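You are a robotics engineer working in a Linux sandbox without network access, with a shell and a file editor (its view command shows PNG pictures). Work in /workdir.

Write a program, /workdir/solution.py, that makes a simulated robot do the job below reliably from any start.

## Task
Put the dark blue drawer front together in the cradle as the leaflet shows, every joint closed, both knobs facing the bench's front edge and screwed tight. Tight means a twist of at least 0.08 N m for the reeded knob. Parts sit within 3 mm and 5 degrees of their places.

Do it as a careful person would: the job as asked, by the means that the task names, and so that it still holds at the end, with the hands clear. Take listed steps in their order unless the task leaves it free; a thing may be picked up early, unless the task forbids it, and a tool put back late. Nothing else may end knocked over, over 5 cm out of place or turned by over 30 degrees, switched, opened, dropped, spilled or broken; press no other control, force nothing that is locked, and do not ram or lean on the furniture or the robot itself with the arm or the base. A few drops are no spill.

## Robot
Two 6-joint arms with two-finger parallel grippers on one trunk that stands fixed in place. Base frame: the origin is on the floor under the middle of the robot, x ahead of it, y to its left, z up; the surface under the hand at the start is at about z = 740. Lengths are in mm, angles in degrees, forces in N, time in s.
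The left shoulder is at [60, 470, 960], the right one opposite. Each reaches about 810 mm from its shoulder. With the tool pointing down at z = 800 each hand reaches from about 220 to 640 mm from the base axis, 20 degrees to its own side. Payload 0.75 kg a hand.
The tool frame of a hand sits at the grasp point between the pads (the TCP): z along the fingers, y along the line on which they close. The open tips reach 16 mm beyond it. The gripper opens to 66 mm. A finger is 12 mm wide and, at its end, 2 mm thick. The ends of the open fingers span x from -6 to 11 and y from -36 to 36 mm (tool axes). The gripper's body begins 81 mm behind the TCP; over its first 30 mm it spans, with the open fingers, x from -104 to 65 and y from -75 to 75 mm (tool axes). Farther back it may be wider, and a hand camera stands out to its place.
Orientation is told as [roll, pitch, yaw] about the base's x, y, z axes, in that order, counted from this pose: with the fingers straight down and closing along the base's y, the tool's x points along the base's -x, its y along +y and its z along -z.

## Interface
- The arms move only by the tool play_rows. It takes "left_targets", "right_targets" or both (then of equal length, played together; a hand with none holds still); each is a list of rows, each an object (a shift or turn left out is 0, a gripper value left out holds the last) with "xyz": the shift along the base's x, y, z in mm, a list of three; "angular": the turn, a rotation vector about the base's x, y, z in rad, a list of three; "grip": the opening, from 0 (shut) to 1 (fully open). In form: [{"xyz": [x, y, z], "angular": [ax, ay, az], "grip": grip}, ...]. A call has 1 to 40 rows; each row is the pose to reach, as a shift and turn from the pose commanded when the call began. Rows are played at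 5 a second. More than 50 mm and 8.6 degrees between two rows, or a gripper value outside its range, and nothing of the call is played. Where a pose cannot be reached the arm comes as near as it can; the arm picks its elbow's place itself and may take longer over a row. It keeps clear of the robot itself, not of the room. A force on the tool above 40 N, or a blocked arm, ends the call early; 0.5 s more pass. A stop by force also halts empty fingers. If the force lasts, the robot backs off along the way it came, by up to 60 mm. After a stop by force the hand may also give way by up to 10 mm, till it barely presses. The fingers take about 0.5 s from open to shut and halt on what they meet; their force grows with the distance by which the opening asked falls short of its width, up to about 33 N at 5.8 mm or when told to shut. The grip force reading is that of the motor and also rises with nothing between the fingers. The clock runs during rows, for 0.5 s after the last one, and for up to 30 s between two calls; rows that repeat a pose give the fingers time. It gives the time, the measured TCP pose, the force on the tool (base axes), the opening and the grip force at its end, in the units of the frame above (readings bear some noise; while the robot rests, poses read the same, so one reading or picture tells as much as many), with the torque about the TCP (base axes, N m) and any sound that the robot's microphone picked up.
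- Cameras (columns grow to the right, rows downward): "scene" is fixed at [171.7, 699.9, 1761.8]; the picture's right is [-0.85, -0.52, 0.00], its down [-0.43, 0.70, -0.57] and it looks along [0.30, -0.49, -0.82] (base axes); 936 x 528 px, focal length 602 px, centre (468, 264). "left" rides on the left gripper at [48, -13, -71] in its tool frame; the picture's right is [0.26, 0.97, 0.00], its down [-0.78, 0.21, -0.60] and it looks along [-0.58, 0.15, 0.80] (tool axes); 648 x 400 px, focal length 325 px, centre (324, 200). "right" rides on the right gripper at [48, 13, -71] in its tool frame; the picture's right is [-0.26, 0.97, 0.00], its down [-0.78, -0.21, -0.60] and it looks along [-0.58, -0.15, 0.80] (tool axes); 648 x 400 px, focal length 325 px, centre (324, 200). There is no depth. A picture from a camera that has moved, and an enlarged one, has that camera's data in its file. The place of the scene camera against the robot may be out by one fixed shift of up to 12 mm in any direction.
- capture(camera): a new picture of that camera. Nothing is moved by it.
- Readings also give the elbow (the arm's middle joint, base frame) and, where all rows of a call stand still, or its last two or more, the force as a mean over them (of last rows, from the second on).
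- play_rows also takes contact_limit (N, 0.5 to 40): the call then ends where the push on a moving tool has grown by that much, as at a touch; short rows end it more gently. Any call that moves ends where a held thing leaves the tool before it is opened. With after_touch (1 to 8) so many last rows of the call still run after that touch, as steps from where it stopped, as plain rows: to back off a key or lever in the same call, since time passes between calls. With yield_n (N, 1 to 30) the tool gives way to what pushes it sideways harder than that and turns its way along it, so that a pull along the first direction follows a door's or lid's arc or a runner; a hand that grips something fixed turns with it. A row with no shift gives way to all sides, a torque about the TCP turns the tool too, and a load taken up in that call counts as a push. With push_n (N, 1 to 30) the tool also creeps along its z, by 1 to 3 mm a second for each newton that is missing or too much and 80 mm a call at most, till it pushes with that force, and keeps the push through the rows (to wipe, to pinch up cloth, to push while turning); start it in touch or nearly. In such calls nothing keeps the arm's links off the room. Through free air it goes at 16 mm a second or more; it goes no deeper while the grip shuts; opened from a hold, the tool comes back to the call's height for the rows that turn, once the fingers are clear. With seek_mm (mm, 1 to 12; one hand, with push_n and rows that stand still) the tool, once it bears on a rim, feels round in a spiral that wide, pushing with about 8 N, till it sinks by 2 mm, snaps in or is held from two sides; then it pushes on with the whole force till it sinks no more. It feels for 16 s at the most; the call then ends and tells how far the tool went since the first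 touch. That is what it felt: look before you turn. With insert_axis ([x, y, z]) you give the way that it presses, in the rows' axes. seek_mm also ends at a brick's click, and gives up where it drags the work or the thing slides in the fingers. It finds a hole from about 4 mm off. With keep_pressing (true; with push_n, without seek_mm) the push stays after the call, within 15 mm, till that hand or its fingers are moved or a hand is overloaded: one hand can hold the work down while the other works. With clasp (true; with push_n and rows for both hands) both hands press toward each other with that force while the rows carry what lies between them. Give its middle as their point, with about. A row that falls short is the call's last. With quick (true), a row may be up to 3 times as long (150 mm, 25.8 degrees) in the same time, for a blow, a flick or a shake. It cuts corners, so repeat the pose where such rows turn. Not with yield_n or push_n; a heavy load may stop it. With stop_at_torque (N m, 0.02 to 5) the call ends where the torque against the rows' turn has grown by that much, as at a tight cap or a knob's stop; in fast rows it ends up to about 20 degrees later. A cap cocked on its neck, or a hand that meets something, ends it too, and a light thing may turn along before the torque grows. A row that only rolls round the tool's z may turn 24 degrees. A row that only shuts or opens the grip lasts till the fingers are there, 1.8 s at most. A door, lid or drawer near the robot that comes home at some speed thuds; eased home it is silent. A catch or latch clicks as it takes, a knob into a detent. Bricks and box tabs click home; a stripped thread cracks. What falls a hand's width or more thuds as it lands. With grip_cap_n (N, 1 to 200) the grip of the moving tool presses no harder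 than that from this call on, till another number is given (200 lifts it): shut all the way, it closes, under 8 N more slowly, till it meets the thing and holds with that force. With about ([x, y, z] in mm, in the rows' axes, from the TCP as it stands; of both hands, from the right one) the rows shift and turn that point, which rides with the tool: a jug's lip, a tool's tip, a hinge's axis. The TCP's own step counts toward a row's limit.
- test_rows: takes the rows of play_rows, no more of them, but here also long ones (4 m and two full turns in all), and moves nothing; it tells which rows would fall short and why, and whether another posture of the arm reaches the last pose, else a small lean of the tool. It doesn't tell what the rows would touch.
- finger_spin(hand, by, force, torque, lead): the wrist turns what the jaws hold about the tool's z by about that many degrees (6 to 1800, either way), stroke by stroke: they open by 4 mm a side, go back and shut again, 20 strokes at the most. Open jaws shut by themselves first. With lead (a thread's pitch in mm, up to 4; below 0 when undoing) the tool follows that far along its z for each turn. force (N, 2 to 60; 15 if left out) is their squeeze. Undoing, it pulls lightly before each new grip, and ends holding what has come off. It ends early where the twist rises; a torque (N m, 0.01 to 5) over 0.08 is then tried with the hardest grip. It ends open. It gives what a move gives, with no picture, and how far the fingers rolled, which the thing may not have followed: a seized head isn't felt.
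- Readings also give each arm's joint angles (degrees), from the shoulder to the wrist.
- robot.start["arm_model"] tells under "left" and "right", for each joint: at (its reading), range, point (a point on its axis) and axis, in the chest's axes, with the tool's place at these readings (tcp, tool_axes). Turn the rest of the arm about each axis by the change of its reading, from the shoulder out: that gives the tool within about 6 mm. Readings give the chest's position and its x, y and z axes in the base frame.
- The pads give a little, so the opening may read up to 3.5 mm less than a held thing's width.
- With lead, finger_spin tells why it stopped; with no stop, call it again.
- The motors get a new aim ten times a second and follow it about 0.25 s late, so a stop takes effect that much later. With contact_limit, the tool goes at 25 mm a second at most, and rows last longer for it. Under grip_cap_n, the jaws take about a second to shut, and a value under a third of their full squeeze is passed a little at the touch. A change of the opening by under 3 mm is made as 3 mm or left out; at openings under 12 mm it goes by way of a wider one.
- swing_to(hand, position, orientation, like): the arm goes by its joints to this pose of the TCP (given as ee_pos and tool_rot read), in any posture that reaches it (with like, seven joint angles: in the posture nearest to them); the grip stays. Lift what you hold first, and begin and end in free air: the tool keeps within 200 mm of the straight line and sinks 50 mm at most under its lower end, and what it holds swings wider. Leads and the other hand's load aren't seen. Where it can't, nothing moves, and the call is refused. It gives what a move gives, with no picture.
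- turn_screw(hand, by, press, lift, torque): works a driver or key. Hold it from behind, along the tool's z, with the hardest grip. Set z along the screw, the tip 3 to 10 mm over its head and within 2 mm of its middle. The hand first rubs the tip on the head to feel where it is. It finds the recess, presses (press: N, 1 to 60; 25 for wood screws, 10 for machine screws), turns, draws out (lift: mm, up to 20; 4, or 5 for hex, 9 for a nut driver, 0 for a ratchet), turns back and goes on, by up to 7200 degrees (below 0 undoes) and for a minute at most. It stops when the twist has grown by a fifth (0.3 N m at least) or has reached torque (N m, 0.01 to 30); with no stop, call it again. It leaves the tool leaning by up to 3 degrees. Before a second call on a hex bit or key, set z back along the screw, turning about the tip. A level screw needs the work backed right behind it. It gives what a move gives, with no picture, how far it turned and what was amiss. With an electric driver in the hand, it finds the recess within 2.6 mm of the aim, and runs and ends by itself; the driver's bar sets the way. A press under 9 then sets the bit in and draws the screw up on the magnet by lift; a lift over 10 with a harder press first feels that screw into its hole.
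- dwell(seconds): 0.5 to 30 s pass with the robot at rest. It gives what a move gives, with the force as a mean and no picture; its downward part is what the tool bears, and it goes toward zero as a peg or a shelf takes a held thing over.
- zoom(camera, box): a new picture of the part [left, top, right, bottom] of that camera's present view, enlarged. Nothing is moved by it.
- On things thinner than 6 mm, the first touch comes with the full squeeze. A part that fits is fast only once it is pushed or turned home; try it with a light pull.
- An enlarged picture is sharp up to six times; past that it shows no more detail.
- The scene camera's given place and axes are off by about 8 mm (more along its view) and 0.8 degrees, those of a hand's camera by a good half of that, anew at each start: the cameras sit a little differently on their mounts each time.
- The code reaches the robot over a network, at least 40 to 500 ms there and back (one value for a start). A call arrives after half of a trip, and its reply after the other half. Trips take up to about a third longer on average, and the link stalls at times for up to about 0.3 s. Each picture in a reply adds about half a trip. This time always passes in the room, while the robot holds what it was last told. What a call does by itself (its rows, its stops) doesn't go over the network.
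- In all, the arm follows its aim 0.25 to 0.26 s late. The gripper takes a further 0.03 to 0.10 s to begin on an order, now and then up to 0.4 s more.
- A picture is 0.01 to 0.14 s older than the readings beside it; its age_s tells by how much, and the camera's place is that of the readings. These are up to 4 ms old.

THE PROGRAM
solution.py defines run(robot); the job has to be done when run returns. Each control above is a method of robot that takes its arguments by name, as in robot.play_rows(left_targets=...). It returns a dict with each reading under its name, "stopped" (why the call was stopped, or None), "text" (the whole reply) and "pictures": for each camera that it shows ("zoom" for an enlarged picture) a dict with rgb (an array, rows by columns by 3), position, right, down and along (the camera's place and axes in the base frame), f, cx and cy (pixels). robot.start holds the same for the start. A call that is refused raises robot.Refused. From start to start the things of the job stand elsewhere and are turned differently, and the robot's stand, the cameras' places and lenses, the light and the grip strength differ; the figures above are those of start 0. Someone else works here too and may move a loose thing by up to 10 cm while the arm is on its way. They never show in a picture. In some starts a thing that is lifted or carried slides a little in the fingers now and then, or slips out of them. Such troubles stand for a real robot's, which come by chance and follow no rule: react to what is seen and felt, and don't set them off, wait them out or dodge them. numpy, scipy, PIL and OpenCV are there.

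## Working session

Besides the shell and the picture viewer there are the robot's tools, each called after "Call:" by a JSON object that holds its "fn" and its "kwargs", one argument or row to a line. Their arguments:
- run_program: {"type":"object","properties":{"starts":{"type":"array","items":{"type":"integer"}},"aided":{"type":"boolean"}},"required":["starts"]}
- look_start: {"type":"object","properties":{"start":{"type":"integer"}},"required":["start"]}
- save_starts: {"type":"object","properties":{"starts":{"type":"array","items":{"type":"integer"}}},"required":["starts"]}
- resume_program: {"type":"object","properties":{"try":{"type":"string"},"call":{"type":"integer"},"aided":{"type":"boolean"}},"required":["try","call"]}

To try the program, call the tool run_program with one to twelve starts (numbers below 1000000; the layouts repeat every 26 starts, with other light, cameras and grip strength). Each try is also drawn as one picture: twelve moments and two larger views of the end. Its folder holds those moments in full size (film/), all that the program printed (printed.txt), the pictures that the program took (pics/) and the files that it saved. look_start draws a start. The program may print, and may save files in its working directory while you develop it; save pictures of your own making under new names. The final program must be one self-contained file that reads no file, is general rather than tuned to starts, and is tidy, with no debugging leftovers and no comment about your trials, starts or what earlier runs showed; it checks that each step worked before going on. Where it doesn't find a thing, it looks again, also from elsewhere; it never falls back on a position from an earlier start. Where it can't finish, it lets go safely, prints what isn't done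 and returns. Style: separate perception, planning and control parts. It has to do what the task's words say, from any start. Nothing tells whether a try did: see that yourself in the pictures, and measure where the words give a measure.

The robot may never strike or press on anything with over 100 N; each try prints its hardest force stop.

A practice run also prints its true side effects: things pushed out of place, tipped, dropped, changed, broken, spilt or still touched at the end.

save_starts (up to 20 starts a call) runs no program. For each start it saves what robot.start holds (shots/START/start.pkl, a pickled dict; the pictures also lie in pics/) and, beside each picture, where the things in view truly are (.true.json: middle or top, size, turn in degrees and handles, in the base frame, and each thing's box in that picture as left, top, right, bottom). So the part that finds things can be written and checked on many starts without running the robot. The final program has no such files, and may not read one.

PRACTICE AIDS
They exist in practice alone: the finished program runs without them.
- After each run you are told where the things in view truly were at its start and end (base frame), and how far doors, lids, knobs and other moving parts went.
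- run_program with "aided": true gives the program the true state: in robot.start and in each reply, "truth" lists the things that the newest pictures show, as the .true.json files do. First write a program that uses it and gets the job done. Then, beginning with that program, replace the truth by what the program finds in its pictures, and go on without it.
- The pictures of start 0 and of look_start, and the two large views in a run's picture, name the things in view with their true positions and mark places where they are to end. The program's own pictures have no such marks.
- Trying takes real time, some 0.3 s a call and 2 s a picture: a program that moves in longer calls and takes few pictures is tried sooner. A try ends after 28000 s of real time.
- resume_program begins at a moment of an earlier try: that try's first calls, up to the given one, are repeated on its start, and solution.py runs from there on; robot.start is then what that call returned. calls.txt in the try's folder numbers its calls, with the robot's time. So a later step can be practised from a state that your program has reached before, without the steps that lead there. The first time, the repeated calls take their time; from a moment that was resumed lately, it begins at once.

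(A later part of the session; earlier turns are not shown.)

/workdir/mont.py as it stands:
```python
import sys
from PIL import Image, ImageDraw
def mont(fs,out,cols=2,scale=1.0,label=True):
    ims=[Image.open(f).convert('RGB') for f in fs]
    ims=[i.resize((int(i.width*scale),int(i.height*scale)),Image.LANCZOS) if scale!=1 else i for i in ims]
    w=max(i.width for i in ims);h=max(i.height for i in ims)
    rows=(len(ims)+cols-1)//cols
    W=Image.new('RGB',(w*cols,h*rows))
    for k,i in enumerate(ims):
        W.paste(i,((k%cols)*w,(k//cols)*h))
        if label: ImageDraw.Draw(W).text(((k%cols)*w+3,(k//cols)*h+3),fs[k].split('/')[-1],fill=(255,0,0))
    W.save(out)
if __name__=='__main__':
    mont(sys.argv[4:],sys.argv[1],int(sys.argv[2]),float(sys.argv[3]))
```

Call:
{"fn": "run_program", "kwargs": {
  "starts": [0,1,2,3,4,5,6,7,8,11,12,17],
  "aided": true
}}

```text
start 0: the program ran to its end; ended at 1069 s after 761 calls; force stops 0; side effects: none; picture: runs/020_start0/film.png
truly, at the start (base frame, mm): frame rail middle [394.0, 100.0, 762.0], turned -88.0 degrees; frame rail middle [310.0, 102.0, 750.0], turned -88.0 degrees; frame stile middle [320.0, 384.0, 750.0], turned 2.0 degrees; frame muntin middle [412.0, 423.0, 750.0], turned 5.0 degrees; frame stile middle [496.0, 386.0, 750.0], turned 1.0 degrees; infill panel middle [569.0, -10.0, 756.0], turned 87.0 degrees; infill panel middle [391.0, -352.0, 750.0], turned 55.0 degrees; reeded knob middle [556.0, 391.0, 754.0], turned 169.0 degrees; reeded knob middle [459.0, -138.0, 754.0], turned -161.0 degrees
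truly, at the end (base frame, mm): frame rail middle [471.0, 91.0, 774.0], turned -90.0 degrees; frame rail middle [471.0, 91.0, 920.0], turned -90.0 degrees; frame stile middle [472.0, -66.0, 847.0], turned 90.0 degrees; frame muntin middle [472.0, 91.0, 847.0], turned -90.0 degrees; frame stile middle [471.0, 249.0, 847.0], turned -90.0 degrees; infill panel middle [465.0, 171.0, 846.0], turned -90.0 degrees; infill panel middle [465.0, 14.0, 846.0], turned -90.0 degrees; reeded knob middle [453.0, 171.0, 846.0], turned 90.0 degrees; reeded knob middle [453.0, 14.0, 846.0], turned 101.0 degrees
The drawer front is done.

start 1: the program ran to its end; ended at 1046 s after 719 calls; force stops 0; side effects: none; picture: runs/020_start1/film.png
truly, at the start (base frame, mm): frame rail middle [387.0, 77.0, 762.0], turned -87.0 degrees; frame rail middle [307.0, 30.0, 750.0], turned -91.0 degrees; frame stile middle [332.0, 392.0, 750.0], turned 1.0 degrees; frame muntin middle [438.0, 382.0, 750.0], turned 31.0 degrees; frame stile middle [566.0, 349.0, 750.0], turned 29.0 degrees; infill panel middle [494.0, 74.0, 762.0], turned -173.0 degrees; infill panel middle [588.0, -144.0, 758.0], turned 125.0 degrees; reeded knob middle [377.0, 525.0, 754.0], turned 35.0 degrees; reeded knob middle [424.0, -332.0, 754.0], turned 141.0 degrees
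truly, at the end (base frame, mm): frame rail middle [472.0, 89.0, 774.0], turned -90.0 degrees; frame rail middle [472.0, 88.0, 920.0], turned -90.0 degrees; frame stile middle [472.0, -69.0, 847.0], turned 90.0 degrees; frame muntin middle [472.0, 89.0, 847.0], turned -90.0 degrees; frame stile middle [472.0, 246.0, 847.0], turned -90.0 degrees; infill panel middle [466.0, 167.0, 846.0], turned 90.0 degrees; infill panel middle [466.0, 10.0, 846.0], turned -90.0 degrees; reeded knob middle [454.0, 167.0, 846.0], turned 89.0 degrees; reeded knob middle [453.0, 10.0, 846.0], turned -90.0 degrees
Setback: the knob isn't where it should be
Setback: the right arm can't reach
The drawer front is done.

start 2: the program ran to its end; ended at 1090 s after 755 calls; force stops 1, the hardest at 43 N; side effects: none; picture: runs/020_start2/film.png
truly, at the start (base frame, mm): frame rail middle [382.0, -8.0, 762.0], turned -89.0 degrees; frame rail middle [317.0, -34.0, 750.0], turned -92.0 degrees; frame stile middle [338.0, 314.0, 750.0], turned 5.0 degrees; frame muntin middle [424.0, 291.0, 750.0], turned -13.0 degrees; frame stile middle [557.0, 335.0, 750.0], turned 19.0 degrees; infill panel middle [375.0, -377.0, 760.0], turned 165.0 degrees; infill panel middle [525.0, -5.0, 760.0], turned 149.0 degrees; reeded knob middle [422.0, 434.0, 754.0], turned 113.0 degrees; reeded knob middle [535.0, -439.0, 754.0], turned -22.0 degrees
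truly, at the end (base frame, mm): frame rail middle [471.0, -11.0, 774.0], turned -90.0 degrees; frame rail middle [469.0, -11.0, 920.0], turned -90.0 degrees; frame stile middle [470.0, -168.0, 847.0], turned 90.0 degrees; frame muntin middle [470.0, -11.0, 847.0], turned -90.0 degrees; frame stile middle [470.0, 146.0, 847.0], turned -90.0 degrees; infill panel middle [464.0, -90.0, 846.0], turned 90.0 degrees; infill panel middle [464.0, 67.0, 846.0], turned 90.0 degrees; reeded knob middle [452.0, 67.0, 846.0], turned 90.0 degrees; reeded knob middle [451.0, -90.0, 846.0], turned 88.0 degrees
Setback: the groove of the rail can't be made out
Setback: the upright isn't where it should be
Setback: the upright isn't where it should be
Setback: the upright isn't where it should be
Setback: the upright isn't where it should be
The drawer front is done.

start 3: the program ran to its end; ended at 1391 s after 911 calls; force stops 0; side effects: none; picture: runs/020_start3/film.png
truly, at the start (base frame, mm): frame rail middle [417.0, 59.0, 762.0], turned -89.0 degrees; frame rail middle [340.0, 62.0, 750.0], turned -96.0 degrees; frame stile middle [311.0, 400.0, 750.0], turned -5.0 degrees; frame muntin middle [395.0, 405.0, 750.0], turned -2.0 degrees; frame stile middle [507.0, 419.0, 750.0], turned -24.0 degrees; infill panel middle [365.0, -213.0, 764.0], turned -90.0 degrees; infill panel middle [581.0, -137.0, 758.0], turned -123.0 degrees; reeded knob middle [509.0, 564.0, 754.0], turned -40.0 degrees; reeded knob middle [431.0, -416.0, 754.0], turned 140.0 degrees; leaflet middle [732.0, 324.0, 873.0], turned -80.0 degrees
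truly, at the end (base frame, mm): frame rail middle [472.0, 91.0, 774.0], turned -90.0 degrees; frame rail middle [470.0, 91.0, 920.0], turned -90.0 degrees; frame stile middle [471.0, -67.0, 847.0], turned 90.0 degrees; frame muntin middle [471.0, 91.0, 847.0], turned -90.0 degrees; frame stile middle [471.0, 248.0, 847.0], turned -90.0 degrees; infill panel middle [465.0, 13.0, 846.0], turned -90.0 degrees; infill panel middle [465.0, 170.0, 846.0], turned -90.0 degrees; reeded knob middle [452.0, 170.0, 846.0], turned 90.0 degrees; reeded knob middle [452.0, 13.0, 846.0], turned -89.0 degrees
Setback: the panel isn't where it should be
Setback: the panel isn't where it should be
Setback: no part for the top rail can be taken
Setback: no part for the top rail can be taken
Setback: the top rail isn't home
Setback: the top rail isn't home
Setback: the top rail isn't home
Not done: top rail

start 4: the program ran to its end; ended at 1129 s after 753 calls; force stops 0; side effects: none; picture: runs/020_start4/film.png
truly, at the start (base frame, mm): frame rail middle [557.0, -73.0, 762.0], turned 87.0 degrees; frame rail middle [356.0, -45.0, 750.0], turned -83.0 degrees; frame stile middle [339.0, 284.0, 750.0], turned 0.0 degrees; frame muntin middle [451.0, 267.0, 750.0], turned -1.0 degrees; frame stile middle [521.0, 235.0, 750.0], turned -5.0 degrees; infill panel middle [340.0, -318.0, 763.0], turned 91.0 degrees; infill panel middle [567.0, -399.0, 761.0], turned -108.0 degrees; reeded knob middle [316.0, 431.0, 754.0], turned 92.0 degrees; reeded knob middle [344.0, -445.0, 754.0], turned -93.0 degrees
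truly, at the end (base frame, mm): frame rail middle [471.0, -59.0, 774.0], turned 90.0 degrees; frame rail middle [470.0, -59.0, 920.0], turned -90.0 degrees; frame stile middle [471.0, -217.0, 847.0], turned 90.0 degrees; frame muntin middle [471.0, -59.0, 847.0], turned -90.0 degrees; frame stile middle [471.0, 98.0, 847.0], turned -90.0 degrees; infill panel middle [465.0, 20.0, 846.0], turned -90.0 degrees; infill panel middle [465.0, -137.0, 846.0], turned 90.0 degrees; reeded knob middle [452.0, 20.0, 846.0], turned 90.0 degrees; reeded knob middle [452.0, -137.0, 846.0], turned 91.0 degrees
Setback: the rail isn't where it should be
The drawer front is done.

start 5: the program ran to its end; ended at 1068 s after 680 calls; force stops 0; side effects: none; picture: runs/020_start5/film.png
truly, at the start (base frame, mm): frame rail middle [387.0, 127.0, 762.0], turned -90.0 degrees; frame rail middle [327.0, 61.0, 750.0], turned -90.0 degrees; frame stile middle [330.0, 422.0, 750.0], turned 10.0 degrees; frame muntin middle [447.0, 431.0, 750.0], turned 1.0 degrees; frame stile middle [562.0, 423.0, 750.0], turned -2.0 degrees; infill panel middle [565.0, 64.0, 757.0], turned 128.0 degrees; infill panel middle [542.0, -154.0, 763.0], turned -147.0 degrees; reeded knob middle [372.0, 553.0, 754.0], turned 70.0 degrees; reeded knob middle [579.0, -326.0, 754.0], turned 107.0 degrees; leaflet middle [779.0, 445.0, 873.0], turned -77.0 degrees
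truly, at the end (base frame, mm): frame rail middle [471.0, 91.0, 774.0], turned -90.0 degrees; frame rail middle [470.0, 91.0, 920.0], turned -90.0 degrees; frame stile middle [471.0, 249.0, 847.0], turned -90.0 degrees; frame muntin middle [471.0, 91.0, 847.0], turned -90.0 degrees; frame stile middle [471.0, -66.0, 847.0], turned 90.0 degrees; infill panel middle [465.0, 171.0, 846.0], turned -90.0 degrees; infill panel middle [465.0, 13.0, 846.0], turned -90.0 degrees; reeded knob middle [452.0, 171.0, 846.0], turned 96.0 degrees; reeded knob middle [452.0, 13.0, 846.0], turned -89.0 degrees
The drawer front is done.

start 6: the program ran to its end; ended at 457 s after 313 calls; force stops 0; side effects: none; picture: runs/020_start6/film.png
truly, at the start (base frame, mm): frame rail middle [417.0, 91.0, 762.0], turned -91.0 degrees; frame rail middle [340.0, 168.0, 750.0], turned -96.0 degrees; frame stile middle [331.0, 477.0, 750.0], turned 8.0 degrees; frame muntin middle [415.0, 498.0, 750.0], turned 10.0 degrees; frame stile middle [548.0, 370.0, 750.0], turned 13.0 degrees; infill panel middle [455.0, -197.0, 764.0], turned -103.0 degrees; infill panel middle [586.0, 33.0, 750.0], turned 100.0 degrees; reeded knob middle [438.0, 632.0, 754.0], turned -72.0 degrees; reeded knob middle [602.0, -216.0, 754.0], turned -175.0 degrees
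truly, at the end (base frame, mm): frame rail middle [472.0, 140.0, 774.0], turned -90.0 degrees; frame rail middle [340.0, 168.0, 750.0], turned -96.0 degrees; frame stile middle [472.0, 297.0, 847.0], turned -90.0 degrees; frame muntin middle [472.0, 141.0, 847.0], turned -90.0 degrees; frame stile middle [472.0, -18.0, 847.0], turned 90.0 degrees; infill panel middle [466.0, 60.0, 846.0], turned 90.0 degrees; infill panel middle [586.0, 33.0, 750.0], turned 100.0 degrees; reeded knob middle [438.0, 632.0, 754.0], turned -72.0 degrees; reeded knob middle [602.0, -216.0, 754.0], turned -175.0 degrees
Setback: the groove of the rail can't be made out
Setback: the upright isn't where it should be
Setback: the arm was stopped: stopped in row 1 (left hand): the held thing left the tool; the commanded pose is now the measured one
Setback: no part for the left panel can be taken
Setback: no part for the left panel can be taken
Setback: no part for the left panel can be taken
Setback: no part for the left panel can be taken
Not done: left panel, top rail, left knob, right knob

start 7: the program ran to its end; ended at 1041 s after 612 calls; force stops 0; side effects: none; picture: runs/020_start7/film.png
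truly, at the start (base frame, mm): frame rail middle [435.0, 2.0, 762.0], turned -91.0 degrees; frame rail middle [366.0, 43.0, 750.0], turned -91.0 degrees; frame stile middle [388.0, 325.0, 750.0], turned -6.0 degrees; frame muntin middle [461.0, 335.0, 750.0], turned -4.0 degrees; frame stile middle [552.0, 333.0, 750.0], turned 13.0 degrees; infill panel middle [415.0, -263.0, 764.0], turned -90.0 degrees; infill panel middle [577.0, -331.0, 759.0], turned -177.0 degrees; reeded knob middle [393.0, 538.0, 754.0], turned 125.0 degrees; reeded knob middle [420.0, -408.0, 754.0], turned 89.0 degrees
truly, at the end (base frame, mm): frame rail middle [521.0, 39.0, 774.0], turned -90.0 degrees; frame rail middle [522.0, 39.0, 920.0], turned -90.0 degrees; frame stile middle [522.0, 196.0, 847.0], turned -90.0 degrees; frame muntin middle [522.0, 39.0, 847.0], turned -90.0 degrees; frame stile middle [521.0, -119.0, 847.0], turned 90.0 degrees; infill panel middle [515.0, -40.0, 846.0], turned -90.0 degrees; infill panel middle [516.0, 117.0, 846.0], turned -90.0 degrees; reeded knob middle [339.0, 533.0, 754.0], turned 72.0 degrees; reeded knob middle [420.0, -408.0, 754.0], turned 89.0 degrees
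Setback: the knob isn't where it should be
Setback: not found: knob
Setback: not found: knob
Setback: not found: knob
Setback: not found: knob
Setback: the knob isn't where it should be
Setback: not found: knob
Not done: left knob, right knob

start 8: the program ran to its end; ended at 1107 s after 808 calls; force stops 0; side effects: none; picture: runs/020_start8/film.png
truly, at the start (base frame, mm): frame rail middle [388.0, -31.0, 762.0], turned -93.0 degrees; frame rail middle [325.0, -76.0, 750.0], turned -88.0 degrees; frame stile middle [330.0, 246.0, 750.0], turned -6.0 degrees; frame muntin middle [457.0, 278.0, 750.0], turned -8.0 degrees; frame stile middle [587.0, 265.0, 750.0], turned 14.0 degrees; infill panel middle [365.0, -363.0, 764.0], turned -90.0 degrees; infill panel middle [570.0, -53.0, 757.0], turned -121.0 degrees; reeded knob middle [318.0, 354.0, 754.0], turned -75.0 degrees; reeded knob middle [445.0, -565.0, 754.0], turned -58.0 degrees
truly, at the end (base frame, mm): frame rail middle [471.0, -59.0, 774.0], turned -90.0 degrees; frame rail middle [469.0, -59.0, 920.0], turned -90.0 degrees; frame stile middle [471.0, -216.0, 847.0], turned 90.0 degrees; frame muntin middle [470.0, -59.0, 847.0], turned -90.0 degrees; frame stile middle [470.0, 98.0, 847.0], turned -89.0 degrees; infill panel middle [464.0, -138.0, 846.0], turned -90.0 degrees; infill panel middle [464.0, 20.0, 846.0], turned 90.0 degrees; reeded knob middle [452.0, 20.0, 846.0], turned -90.0 degrees; reeded knob middle [452.0, -138.0, 846.0], turned -91.0 degrees
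Setback: the panel isn't where it should be
The drawer front is done.

start 11: the program ran to its end; ended at 474 s after 328 calls; force stops 0; side effects: none; picture: runs/020_start11/film.png
truly, at the start (base frame, mm): frame rail middle [403.0, 101.0, 762.0], turned -96.0 degrees; frame rail middle [310.0, 116.0, 750.0], turned -88.0 degrees; frame stile middle [330.0, 413.0, 750.0], turned -8.0 degrees; frame muntin middle [412.0, 427.0, 750.0], turned 8.0 degrees; frame stile middle [510.0, 419.0, 750.0], turned -24.0 degrees; infill panel middle [538.0, -282.0, 760.0], turned 100.0 degrees; infill panel middle [604.0, 65.0, 750.0], turned 12.0 degrees; reeded knob middle [475.0, 589.0, 754.0], turned -144.0 degrees; reeded knob middle [329.0, -455.0, 754.0], turned -138.0 degrees; leaflet middle [780.0, 386.0, 873.0], turned -78.0 degrees
truly, at the end (base frame, mm): frame rail middle [473.0, 89.0, 774.0], turned -90.0 degrees; frame rail middle [310.0, 116.0, 750.0], turned -88.0 degrees; frame stile middle [473.0, 247.0, 847.0], turned -90.0 degrees; frame muntin middle [473.0, 89.0, 847.0], turned -90.0 degrees; frame stile middle [473.0, -69.0, 847.0], turned 90.0 degrees; infill panel middle [467.0, 10.0, 846.0], turned -90.0 degrees; infill panel middle [651.0, 33.0, 750.0], turned 12.0 degrees; reeded knob middle [475.0, 589.0, 754.0], turned -144.0 degrees; reeded knob middle [329.0, -455.0, 754.0], turned -138.0 degrees
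Setback: the panel isn't where it should be
Setback: the upright isn't where it should be
Setback: the arm was stopped: stopped in row 1 (left hand): the held thing left the tool; the commanded pose is now the measured one
Setback: the upright isn't where it should be
Setback: no part for the left panel can be taken
Setback: no part for the left panel can be taken
Setback: no part for the left panel can be taken
Not done: left panel, top rail, left knob, right knob

start 12: the program ran to its end; ended at 1154 s after 826 calls; force stops 0; side effects: none; picture: runs/020_start12/film.png
truly, at the start (base frame, mm): frame rail middle [390.0, 29.0, 762.0], turned -91.0 degrees; frame rail middle [317.0, -26.0, 750.0], turned -93.0 degrees; frame stile middle [319.0, 309.0, 750.0], turned -8.0 degrees; frame muntin middle [483.0, 321.0, 750.0], turned -1.0 degrees; frame stile middle [551.0, 324.0, 750.0], turned 4.0 degrees; infill panel middle [530.0, -320.0, 764.0], turned -4.0 degrees; infill panel middle [522.0, -20.0, 760.0], turned -79.0 degrees; reeded knob middle [491.0, 447.0, 754.0], turned 180.0 degrees; reeded knob middle [576.0, -420.0, 754.0], turned -84.0 degrees
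truly, at the end (base frame, mm): frame rail middle [471.0, -11.0, 774.0], turned -90.0 degrees; frame rail middle [468.0, -10.0, 920.0], turned -90.0 degrees; frame stile middle [470.0, -168.0, 847.0], turned 90.0 degrees; frame muntin middle [470.0, -10.0, 847.0], turned -90.0 degrees; frame stile middle [470.0, 147.0, 847.0], turned -90.0 degrees; infill panel middle [464.0, 68.0, 846.0], turned 90.0 degrees; infill panel middle [464.0, -90.0, 846.0], turned 90.0 degrees; reeded knob middle [451.0, 68.0, 846.0], turned 87.0 degrees; reeded knob middle [451.0, -90.0, 846.0], turned -87.0 degrees
The drawer front is done.

start 17: the program ran to its end; ended at 728 s after 402 calls; force stops 0; side effects: none; picture: runs/020_start17/film.png
truly, at the start (base frame, mm): frame rail middle [600.0, 159.0, 762.0], turned 74.0 degrees; frame rail middle [365.0, 112.0, 750.0], turned -95.0 degrees; frame stile middle [320.0, 387.0, 750.0], turned 0.0 degrees; frame muntin middle [393.0, 400.0, 750.0], turned -7.0 degrees; frame stile middle [522.0, 445.0, 750.0], turned 6.0 degrees; infill panel middle [354.0, -201.0, 764.0], turned 10.0 degrees; infill panel middle [592.0, -159.0, 758.0], turned 104.0 degrees; reeded knob middle [439.0, 533.0, 754.0], turned -100.0 degrees; reeded knob middle [402.0, -359.0, 754.0], turned -5.0 degrees
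truly, at the end (base frame, mm): frame rail middle [600.0, 159.0, 762.0], turned 74.0 degrees; frame rail middle [472.0, 91.0, 774.0], turned -90.0 degrees; frame stile middle [472.0, 249.0, 847.0], turned -90.0 degrees; frame muntin middle [472.0, 91.0, 847.0], turned 91.0 degrees; frame stile middle [472.0, -67.0, 847.0], turned 90.0 degrees; infill panel middle [466.0, 13.0, 846.0], turned -90.0 degrees; infill panel middle [466.0, 171.0, 846.0], turned 90.0 degrees; reeded knob middle [439.0, 533.0, 754.0], turned -100.0 degrees; reeded knob middle [402.0, -359.0, 754.0], turned -5.0 degrees
Setback: the upright isn't where it should be
Setback: the panel isn't where it should be
Setback: no part for the top rail can be taken
Setback: no part for the top rail can be taken
Setback: no part for the top rail can be taken
Setback: no part for the top rail can be taken
Setback: no part for the top rail can be taken
Not done: top rail, left knob, right knob
```

```bash
cd /workdir; for s in 6 11 17 7 3; do echo "== $s"; grep '^\[' runs/020_start$s/log.txt | grep "SETBACK\|RESEAT\|PICK\|PASS\|LAY\|INSERT\|!\|GONE\|survey\|TIGHTEN\|INSPECT\|END\|CRASH" | sed -E 's/ at\[.*\] cost/ c/; s/ q \[[^]]*\]//; s/(survey tied [0-9]+ of [0-9]+).*(\[[^]]*\] [0-9]+s)/\1 \2/' | cut -c1-170; done
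```

```text
== 6
[11 10] survey tied 8 of 8 [] 6s
[21 44] SETBACK Setback("the groove of the rail can't be made out") ['take_stock', 'identify']
[25 56] PICK rail 9 left w20 c 0.2 bottom rail
[34 68] INSERT bottom rail left cost 0.0
[74 105] PICK upright 50 left w45 c 0.4 left stile
[83 122] INSERT left stile left cost 0.2
[116 156] PICK upright 22 left w45 c 2.4 right stile
[125 173] SETBACK Lost("the upright isn't where it should be") ['fill', 'pick', 'find', 'expect']
[126 175] PASS upright 22 w20 c 0.7 [404.8 -70.7 893.6]
[127 177]   ! play_rows stopped in row 1 (left hand): the held thing left the tool; the commanded pose is now the measured one | stopped in row 1 (left hand): the held th
[127 177] SETBACK Setback('the arm was stopped: stopped in row 1 (left hand): the held thing left the tool; the commanded pose i ['deliver', 'pass_on', 'travel', 'park', 
[141 199] survey tied 8 of 8 [] 2s
[144 209] PICK upright 65 left w45 c 2.4 right stile
[153 225] PASS upright 65 w20 c 0.7 [386.2   1.  880.6]
[170 260] INSERT right stile right cost 0.0
[199 293] PICK upright 45 left w45 c 0.2 muntin
[209 317] INSERT muntin left cost 0.1
[244 356] PICK panel 42 right w5 c 0.7 right panel
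[252 369] INSERT right panel right cost 0.5
[296 418] SETBACK Setback('no part for the left panel can be taken') ['fill']
[296 418] SETBACK Setback('no part for the left panel can be taken') ['fill']
[310 443] survey tied 7 of 8 [] 1s
[311 447] SETBACK Setback('no part for the left panel can be taken') ['fill']
[311 447] SETBACK Setback('no part for the left panel can be taken') ['fill']
[313 457] END Not done: left panel, top rail, left knob, right knob
== 11
[11 10] survey tied 8 of 8 [] 7s
[22 47] PICK rail 44 left w20 c 0.3 bottom rail
[31 62] INSERT bottom rail left cost 0.1
[54 82] PICK panel 47 left w5 c 7.7 None
[56 90] SETBACK Lost("the panel isn't where it should be") ['fill', 'clear_away', 'pick', 'close_on', 'find', 'expect']
[71 113] survey tied 8 of 8 [] 2s
[72 116] PICK upright 54 left w45 c 0.5 left stile
[81 131] INSERT left stile left cost 0.2
[111 160] PICK upright 24 left w45 c 2.0 right stile
[121 181] SETBACK Lost("the upright isn't where it should be") ['fill', 'pick', 'find', 'expect']
[122 182] PASS upright 24 w20 c 0.4 [451.4  37.6 868.9]
[123 184]   ! play_rows stopped in row 1 (left hand): the held thing left the tool; the commanded pose is now the measured one | stopped in row 1 (left hand): the held th
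[123 184] SETBACK Setback('the arm was stopped: stopped in row 1 (left hand): the held thing left the tool; the commanded pose i ['deliver', 'pass_on', 'travel', 'park', 
[137 204] survey tied 8 of 8 [] 1s
[140 213] PICK upright 71 left w45 c 2.0 right stile
[147 229]   ! play_rows stopped in row 6 (left hand): the held thing left the tool; the commanded pose is now the measured one | stopped in row 6 (left hand): the held th
[147 229] SETBACK Lost("the upright isn't where it should be") ['fill', 'pick', 'glide', 'follow']
[161 247] survey tied 8 of 8 [] 1s
[164 255] PICK upright 79 left w45 c 2.1 right stile
[173 267] PASS upright 79 w20 c 0.4 [336.6  28.  865.3]
[188 286] INSERT right stile right cost 0.0
[222 322] PICK upright 17 left w45 c 0.3 muntin
[232 340] INSERT muntin left cost 0.0
[265 376] PICK panel 10 right w5 c 0.4 right panel
[274 391] INSERT right panel right cost 0.2
[311 438] SETBACK Setback('no part for the left panel can be taken') ['fill']
[311 438] SETBACK Setback('no part for the left panel can be taken') ['fill']
[325 461] survey tied 6 of 8 [] 1s
[326 464] SETBACK Setback('no part for the left panel can be taken') ['fill']
[328 474] END Not done: left panel, top rail, left knob, right knob
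== 17
[11 14] survey tied 8 of 8 [] 7s
[15 31] SETBACK Lost("the upright isn't where it should be") ['take_stock', 'identify', 'expect']
[30 59] survey tied 8 of 8 [] 2s
[35 75] PICK rail 49 right w45 c 3.4 bottom rail
[44 97] PASS rail 49 w20 c 0.8 [378.7 -83.  881.9]
[58 125] INSERT bottom rail left cost 0.0
[91 180] PICK upright 63 left w45 c 0.5 left stile
[101 202] INSERT left stile left cost 0.1
[128 241] PICK upright 75 left w45 c 2.4 right stile
[137 264] PASS upright 75 w20 c 0.4 [387. -24. 866.]
[153 299] INSERT right stile right cost 0.0
[192 354] PICK upright 58 left w45 c 0.2 muntin
[200 373] INSERT muntin left cost 0.1
[233 420] PICK panel 16 right w5 c 0.5 right panel
[242 444] INSERT right panel right cost 0.2
[287 510] PICK panel 13 right w5 c 2.6 left panel
[294 527]   ! play_rows stopped in row 5 (right hand): the held thing left the tool; the commanded pose is now the measured one | stopped in row 5 (right hand): the held 
[294 527] SETBACK Lost("the panel isn't where it should be") ['fill', 'pick', 'glide', 'follow']
[308 554] survey tied 6 of 8 [] 2s
[309 560] PICK panel 84 right w5 c 2.6 left panel
[318 575] PASS panel 84 w8 c 0.5 [410.5  25.6 926. ]
[332 603] INSERT left panel left cost 0.2
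[370 654] SETBACK Setback('no part for the top rail can be taken') ['fill']
[370 654] SETBACK Setback('no part for the top rail can be taken') ['fill']
[384 682] survey tied 6 of 8 [] 1s
[385 687] SETBACK Setback('no part for the top rail can be taken') ['fill']
[385 687] SETBACK Setback('no part for the top rail can be taken') ['fill']
[399 712] survey tied 6 of 8 [] 1s
[400 717] SETBACK Setback('no part for the top rail can be taken') ['fill']
[402 727] END Not done: top rail, left knob, right knob
== 7
[11 13] survey tied 8 of 8 [] 7s
[20 40] PICK rail 19 left w20 c 1.7 bottom rail
[28 55] INSERT bottom rail left cost 0.7
[61 93] PICK upright 31 left w45 c 0.3 left stile
[69 110] INSERT left stile left cost 0.0
[99 149] PICK upright 12 left w45 c 2.1 right stile
[108 167] PASS upright 12 w20 c 0.5 [335.8 -34.9 867.2]
[124 208] INSERT right stile right cost 0.0
[155 252] PICK upright 25 left w45 c 0.3 muntin
[163 270] INSERT muntin left cost 0.3
[195 314] PICK panel 8 right w5 c 0.3 right panel
[204 336] INSERT right panel right cost 0.2
[247 399] PICK panel 22 right w5 c 2.3 left panel
[255 417] INSERT left panel right cost 1.7
[302 476] PICK rail 17 right w45 c 3.5 top rail
[311 494] PASS rail 17 w20 c 1.5 [401.8  42.9 891. ]
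[327 535] INSERT top rail left cost 0.7
[390 609] PICK knob 46 left w30 c 0.5 left knob
[398 631]   ! play_rows stopped in row 6 (left hand): the held thing left the tool; the commanded pose is now the measured one | stopped in row 6 (left hand): the held th
[398 631] SETBACK Lost("the knob isn't where it should be") ['fill', 'pick', 'glide', 'follow']
[412 657] survey tied 4 of 8 ['knob'] 2s
[422 673] survey tied 8 of 14 ['knob'] 3s
[432 696] survey tied 12 of 20 ['knob'] 5s
[432 696] SETBACK Setback('not found: knob') ['take_stock', 'survey']
[447 723] survey tied 3 of 8 ['knob'] 2s
[457 738] survey tied 7 of 14 ['knob'] 3s
[467 762] survey tied 11 of 20 ['knob'] 5s
[467 762] SETBACK Setback('not found: knob') ['take_stock', 'survey']
[482 788] survey tied 3 of 8 ['knob'] 1s
[492 803] survey tied 7 of 14 ['knob'] 3s
[502 826] survey tied 11 of 20 ['knob'] 4s
[502 826] SETBACK Setback('not found: knob') ['take_stock', 'survey']
[517 851] survey tied 3 of 8 ['knob'] 2s
[527 867] survey tied 7 of 14 ['knob'] 3s
[537 890] survey tied 11 of 20 ['knob'] 5s
[537 890] SETBACK Setback('not found: knob') ['take_stock', 'survey']
[552 916] survey tied 3 of 8 ['knob'] 2s
[562 931] survey tied 7 of 14 ['knob'] 3s
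[572 954] survey tied 11 of 20 [] 5s
[573 962] PICK knob 210 left w30 c 0.5 left knob
[575 970] SETBACK Lost("the knob isn't where it should be") ['fill', 'pick', 'close_on', 'find', 'expect']
[590 993] survey tied 3 of 8 ['knob'] 2s
[600 1008] survey tied 7 of 14 ['knob'] 3s
[610 1031] survey tied 11 of 20 ['knob'] 4s
[610 1031] SETBACK Setback('not found: knob') ['take_stock', 'survey']
[612 1041] END Not done: left knob, right knob
== 3
[11 11] survey tied 8 of 8 [] 7s
[26 54] PICK rail 39 left w20 c 0.3 bottom rail
[35 69] INSERT bottom rail left cost 0.1
[59 93] PICK upright 48 left w45 c 0.5 left stile
[70 115] INSERT left stile left cost 0.2
[99 148] PICK upright 24 left w45 c 2.2 right stile
[109 161] INSERT right stile left cost 1.2
[133 200] PICK upright 42 left w45 c 0.2 muntin
[141 218] INSERT muntin left cost 0.1
[171 253] PICK panel 14 right w5 c 0.3 right panel
[179 269] INSERT right panel right cost 0.1
[216 311] PICK panel 17 right w5 c 3.1 left panel
[226 327] PASS panel 17 w8 c 0.5 [350.7  57.3 905.3]
[242 362] SETBACK Lost("the panel isn't where it should be") ['fill', 'deliver', 'pass_on', 'close_on']
[242 362] LAY panel 17 [ 539.3 -324.2  744. ] cost 8.3
[243 374]   ! play_rows stopped in row 27 (right hand): the held thing left the tool; the commanded pose is now the measured one | stopped in row 27 (right hand): the hel
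[243 374] SETBACK Lost("the panel isn't where it should be") ['deliver', 'move_aside', 'lay_down', 'travel', 'follow']
[257 397] survey tied 7 of 8 [] 2s
[258 401] PICK panel 65 right w5 c 2.0 left panel
[267 415] PASS panel 65 w8 c 0.4 [407.4  62.3 875. ]
[281 438] INSERT left panel left cost 0.2
[326 485] SETBACK Setback('no part for the top rail can be taken') ['fill']
[326 485] SETBACK Setback('no part for the top rail can be taken') ['fill']
[341 515] survey tied 6 of 8 [] 1s
[342 518] PICK rail 37 right w45 c 3.0 top rail
[352 531] PASS rail 37 w20 c 0.8 [399.8 -93.3 921.6]
[368 559] INSERT top rail left cost 0.0
[408 607] PICK knob 56 left w30 c 0.3 left knob
[418 624] INSERT left knob left cost 0.2
[445 663] TIGHTEN left knob
[530 838] INSPECT ['top rail'] [-0.9 -0.1 -0.4] [-3.2 -1.2  1.1] [-2.9 -0.7  0. ] [-3.4 -1.  -0. ] [-3.   0.6 -0.4] [-2.6 -0.9 -0.8] [-7.2 -0.9  1. ] [-4.3 -0.3 -0.3]
[531 840] RESEAT top rail
[561 877] SETBACK Setback("the top rail isn't home") ['reseat', 'fit', 'check_home']
[562 879] RESEAT top rail
[604 927] INSPECT [] [-0.9 -0.6 -0.7] [-1.4 -0.4 -0.4] [-1.9 -0.7  0.5] [-1.6 -0.4 -1.1] [-0.9  0.7 -0.9] [-1.4 -0.2 -1. ] [-2.3 -0.5  0.2] [-1.8  0.1 -0.6]
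[605 929] PICK knob 35 right w30 c 2.4 right knob
[615 942] INSERT right knob right cost 2.4
[639 986] TIGHTEN right knob
[757 1186] INSPECT ['left panel', 'top rail', 'left knob'] [-0.4  0.5 -0.9] [-3.4  1.  -0.8] [-3.5  1.  -0.4] [-3.2  0.2 -0.7] [-2.7  1.6 -1.4] [-3.1  1.4 -1. ] [-6.1  0.
[758 1188] RESEAT top rail
[790 1234] INSPECT ['left stile', 'left panel', 'top rail', 'left knob'] [-1.   0.8 -0. ] [-3.9  1.2  0.3] [-3.3  0.7 -0.2] [-3.3  0.7  1.1] [-3.1  2.1 -0.1] [-3.   1.6 -
[791 1236] RESEAT top rail
[822 1277] INSPECT ['left panel', 'top rail', 'left knob'] [-1.2  0.2  0.4] [-2.9  0.3 -0.9] [-3.1  0.6  0.8] [-3.4  0.7  1.6] [-2.9  1.8 -0.1] [-3.3  1.4  0.3] [-5.8  0.
[823 1279] RESEAT top rail
[853 1319] INSPECT ['left panel', 'top rail', 'left knob', 'right knob'] [-1.3  0.4  0.6] [-3.5  0.4 -0.9] [-3.1  1.   0.3] [-3.2  1.   2.1] [-3.2  1.5  0. ] [-3.1  1.4 -
[854 1321] RESEAT top rail
[880 1353] SETBACK Setback("the top rail isn't home") ['reseat', 'fit', 'check_home']
[881 1355] RESEAT top rail
[909 1380] SETBACK Setback("the top rail isn't home") ['reseat', 'fit', 'check_home']
[911 1391] END Not done: top rail
```

```bash
cd /workdir; cat exp/off.py; ls runs/020_start6/state* runs/020_start17/state* runs/020_start11/state*; grep "survey tied" runs/020_start{6,11,17}/log.txt | cut -c1-330
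```

```text
import os,sys,pickle,json,time,glob
for f in sorted(glob.glob('/workdir/'+os.environ.get('DEV','dev')+'/[a-y]_*.py')): exec(compile(open(f).read(),f,'exec'))
np.set_printoptions(precision=2,suppress=True,linewidth=190)
def overlay_k(rgb,E,shift=None,k=1,gam=0.7):
    im=cv2.resize((255*(rgb/255.)**gam).astype(np.uint8),None,fx=k,fy=k,interpolation=cv2.INTER_CUBIC)
    for e in E:
        sh=np.zeros_like(e.pixels) if shift is None else shift
        if hasattr(e,'offsets'): w,t=e.misfit(sh,np.full(len(sh),1.5))
        else: t=np.ones(len(sh))
        for u,n,tt,f in zip(e.pixels+sh,e.normal,t,e.firm):
            c=((0,255,0) if f else (0,220,255)) if tt>0.2 else (255,0,0)
            a=((u+0.5)*k-0.5); tn=np.array([n[1],-n[0]])*2*k
            cv2.line(im,tuple((16*(a-tn)).astype(int).tolist()),tuple((16*(a+tn)).astype(int).tolist()),c,1,cv2.LINE_AA,4)
    return im
def sheet(ims,cols,path='/tmp/a.png'):
    h=max(i.shape[0] for i in ims); w=max(i.shape[1] for i in ims)
    W=np.zeros((h*((len(ims)+cols-1)//cols),w*cols,3),np.uint8)
    for k,i in enumerate(ims): W[k//cols*h:k//cols*h+i.shape[0],k%cols*w:k%cols*w+i.shape[1]]=i
    cv2.imwrite(path,W[...,::-1])
def truth(s):
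    th={}
    for f in glob.glob(f'/workdir/shots/{s%26}/pics/*.true.json'):
        for t in json.load(open(f))['things']: th[(t['name'],tuple(t['centre']))]=t
    return [t for t in th.values() if t['name']!='leaflet']
def compare(S,s):
    tr=truth(s); o=[]
    for t in S.things:
        T=S.pose(t); c=apply(T,(t.kind.probes.min(0)+t.kind.probes.max(0))/2)
        if t.family=='cradle': o.append('cradle %s %.1f'%(T[:2,3].round(1),np.degrees(np.arctan2(T[1,0],T[0,0])))); continue
        m=min(tr,key=lambda x:np.linalg.norm(x['centre']-c)); o.append('%s/%s%s'%(t.family[:2],m['name'].split()[-1][:2],(c-m['centre']).round(0).astype(int)))
    return ' '.join(o)
def readq(r): return {h:joint_angles(h,tool_reading(r,h)) for h in SIDE},{h:r[h+'_grip_width'] for h in SIDE}

def load(path):
    """scene, views, extra of a stashed look or survey"""
    S,V,X=loads(open(path,'rb').read()); d=os.path.dirname(path)
    calls=[int(l.split()[0]) for l in open(d+'/calls.txt') if 'capture' in l or 'zoom' in l]
    files=dict(zip(calls[::-1],sorted(glob.glob(d+'/pics/*.png'),key=lambda f:int(os.path.basename(f).split('_')[0]))[::-1]))
    for v in V:
        f=[files[v.picture.call]]
        rgb=cv2.imread(f[0])[...,::-1]; p=Picture(dict(v.picture.info,rgb=rgb),v.picture.balance); p.rgb=rgb; p.info=v.picture.info; p.call=v.picture.call; v.picture=p
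    return S,V,X
runs/020_start11/state0022_t46.90.pkl
runs/020_start11/state0054_t82.00.pkl
runs/020_start11/state0057_t91.30.pkl
runs/020_start11/state0072_t116.50.pkl
runs/020_start11/state0111_t160.10.pkl
runs/020_start11/state0122_t182.50.pkl
runs/020_start11/state0123_t184.20.pkl
runs/020_start11/state0140_t213.20.pkl
runs/020_start11/state0147_t228.60.pkl
runs/020_start11/state0164_t254.70.pkl
runs/020_start11/state0222_t321.90.pkl
runs/020_start11/state0265_t375.60.pkl
runs/020_start11/state0311_t437.80.pkl
runs/020_start11/state0326_t464.00.pkl
runs/020_start17/state0016_t33.70.pkl
runs/020_start17/state0035_t74.60.pkl
runs/020_start17/state0091_t180.50.pkl
runs/020_start17/state0128_t240.90.pkl
runs/020_start17/state0192_t353.90.pkl
runs/020_start17/state0233_t420.10.pkl
runs/020_start17/state0287_t510.00.pkl
runs/020_start17/state0294_t527.20.pkl
runs/020_start17/state0309_t559.80.pkl
runs/020_start17/state0370_t654.30.pkl
runs/020_start17/state0385_t686.90.pkl
runs/020_start17/state0400_t717.00.pkl
runs/020_start6/state0022_t45.60.pkl
runs/020_start6/state0025_t55.90.pkl
runs/020_start6/state0074_t105.30.pkl
runs/020_start6/state0116_t155.70.pkl
runs/020_start6/state0126_t175.20.pkl
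runs/020_start6/state0127_t177.00.pkl
runs/020_start6/state0144_t208.70.pkl
runs/020_start6/state0199_t293.20.pkl
runs/020_start6/state0244_t355.70.pkl
runs/020_start6/state0296_t417.70.pkl
runs/020_start6/state0311_t446.60.pkl
runs/020_start6/log.txt:[11 10] survey tied 8 of 8 ra7[348 165 750] ra9[425  87 762] pa12[595  28 743] mu22[559 365 749] cr32[482 136 740] kn36[449 629 739] pa42[ 462 -202  759] mu45[426 494 750] mu50[341 473 751] kn54[ 610 -222  740] [] 6s
runs/020_start6/log.txt:[141 199] survey tied 8 of 8 ra7[351 164 750] ra9[483 136 775] pa12[598  28 743] cr32[484 135 740] kn36[451 629 740] pa42[ 465 -203  758] mu45[428 494 750] st50[485 293 847] kn54[ 613 -222  739] mu65[563 363 750] [] 2s
runs/020_start6/log.txt:[310 443] survey tied 7 of 8 ra7[350 164 750] ra9[482 135 775] pa12[597  28 742] cr32[483 135 740] kn36[450 629 740] pa42[482  56 847] mu45[482 136 847] st50[483 292 848] kn54[ 611 -222  739] st65[481 -22 847] [] 1s
runs/020_start11/log.txt:[11 10] survey tied 8 of 8 ra7[310 120 750] pa10[ 544 -276  751] mu17[409 433 750] mu24[508 426 749] cr34[473  95 740] kn38[471 597 740] kn42[ 335 -454  739] ra44[403 105 763] pa47[604  71 744] mu54[328 418 751] [] 7s
runs/020_start11/log.txt:[71 113] survey tied 8 of 8 ra7[310 119 750] pa10[ 544 -277  751] mu17[409 432 750] st24[508 425 749] cr34[473  94 740] kn38[471 596 740] kn42[ 335 -455  738] ra44[474  94 774] st54[327 417 751] pa63[648  39 749] [] 2s
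runs/020_start11/log.txt:[137 204] survey tied 8 of 8 ra7[310 118 750] pa10[ 544 -279  751] mu17[409 431 750] cr34[473  93 740] kn38[470 593 740] kn42[ 335 -456  738] ra44[474  93 774] st54[472 251 847] pa63[649  38 749] mu71[512 421 750] [] 1s
runs/020_start11/log.txt:[161 247] survey tied 8 of 8 ra7[310 119 749] pa10[ 545 -278  751] mu17[408 432 750] cr34[473  94 740] kn38[471 595 740] kn42[ 336 -456  737] ra44[474  94 774] st54[471 253 847] pa63[650  40 748] mu79[508 421 750] [] 1s
runs/020_start11/log.txt:[325 461] survey tied 6 of 8 ra7[309 120 750] pa10[474  15 847] mu17[473  95 847] cr34[473  95 740] kn38[469 599 740] kn42[ 336 -456  738] ra44[473  95 774] st54[471 254 847] pa63[647  41 750] st79[475 -64 847] [] 1s
runs/020_start17/log.txt:[11 14] survey tied 8 of 8 pa13[ 593 -154  752] pa16[ 356 -197  758] mu30[522 451 749] cr39[473  95 740] kn43[437 540 740] kn47[ 406 -355  740] ra49[366 116 750] ra52[601 165 763] mu58[392 405 750] mu63[319 392 750] [] 7s
runs/020_start17/log.txt:[30 59] survey tied 8 of 8 pa13[ 593 -153  752] pa16[ 355 -196  758] cr39[473  96 740] kn43[436 540 741] kn47[ 406 -355  739] ra49[365 117 750] ra52[600 166 762] mu58[391 406 750] mu63[318 393 751] mu75[612 461 750] [] 2s
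runs/020_start17/log.txt:[308 554] survey tied 6 of 8 pa16[472  12 846] cr39[474  90 740] kn43[445 535 740] kn47[ 397 -359  739] ra49[474  90 774] ra52[604 157 763] mu58[474  91 847] st63[476 248 847] st75[472 -69 847] pa84[ 589 -163  752] [] 2s
runs/020_start17/log.txt:[384 682] survey tied 6 of 8 pa16[474  10 846] cr39[475  88 740] kn43[448 533 739] kn47[ 397 -360  739] ra49[476  88 774] ra52[606 155 763] mu58[475  88 847] st63[478 246 848] st75[472 -70 847] pa84[476 167 847] [] 1s
runs/020_start17/log.txt:[399 712] survey tied 6 of 8 pa16[472  10 846] cr39[474  88 740] kn43[447 534 739] kn47[ 395 -359  740] ra49[474  89 774] ra52[604 155 763] mu58[473  89 847] st63[476 247 848] st75[470 -70 847] pa84[475 168 847] [] 1s
```

```bash
cd /workdir; python3 mont.py /tmp/a.png 2 0.8 runs/020_start6/pics/$(ls runs/020_start6/pics | grep scene.png | head -1) runs/020_start11/pics/$(ls runs/020_start11/pics | grep scene.png | head -1) runs/020_start17/pics/$(ls runs/020_start17/pics | grep scene.png | head -1) runs/020_start7/pics/$(ls runs/020_start7/pics | grep scene.png | tail -1); ls runs/020_start7/pics | head -5
```

```text
000_left.json
000_left.png
000_right.json
000_right.png
000_scene.json
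```

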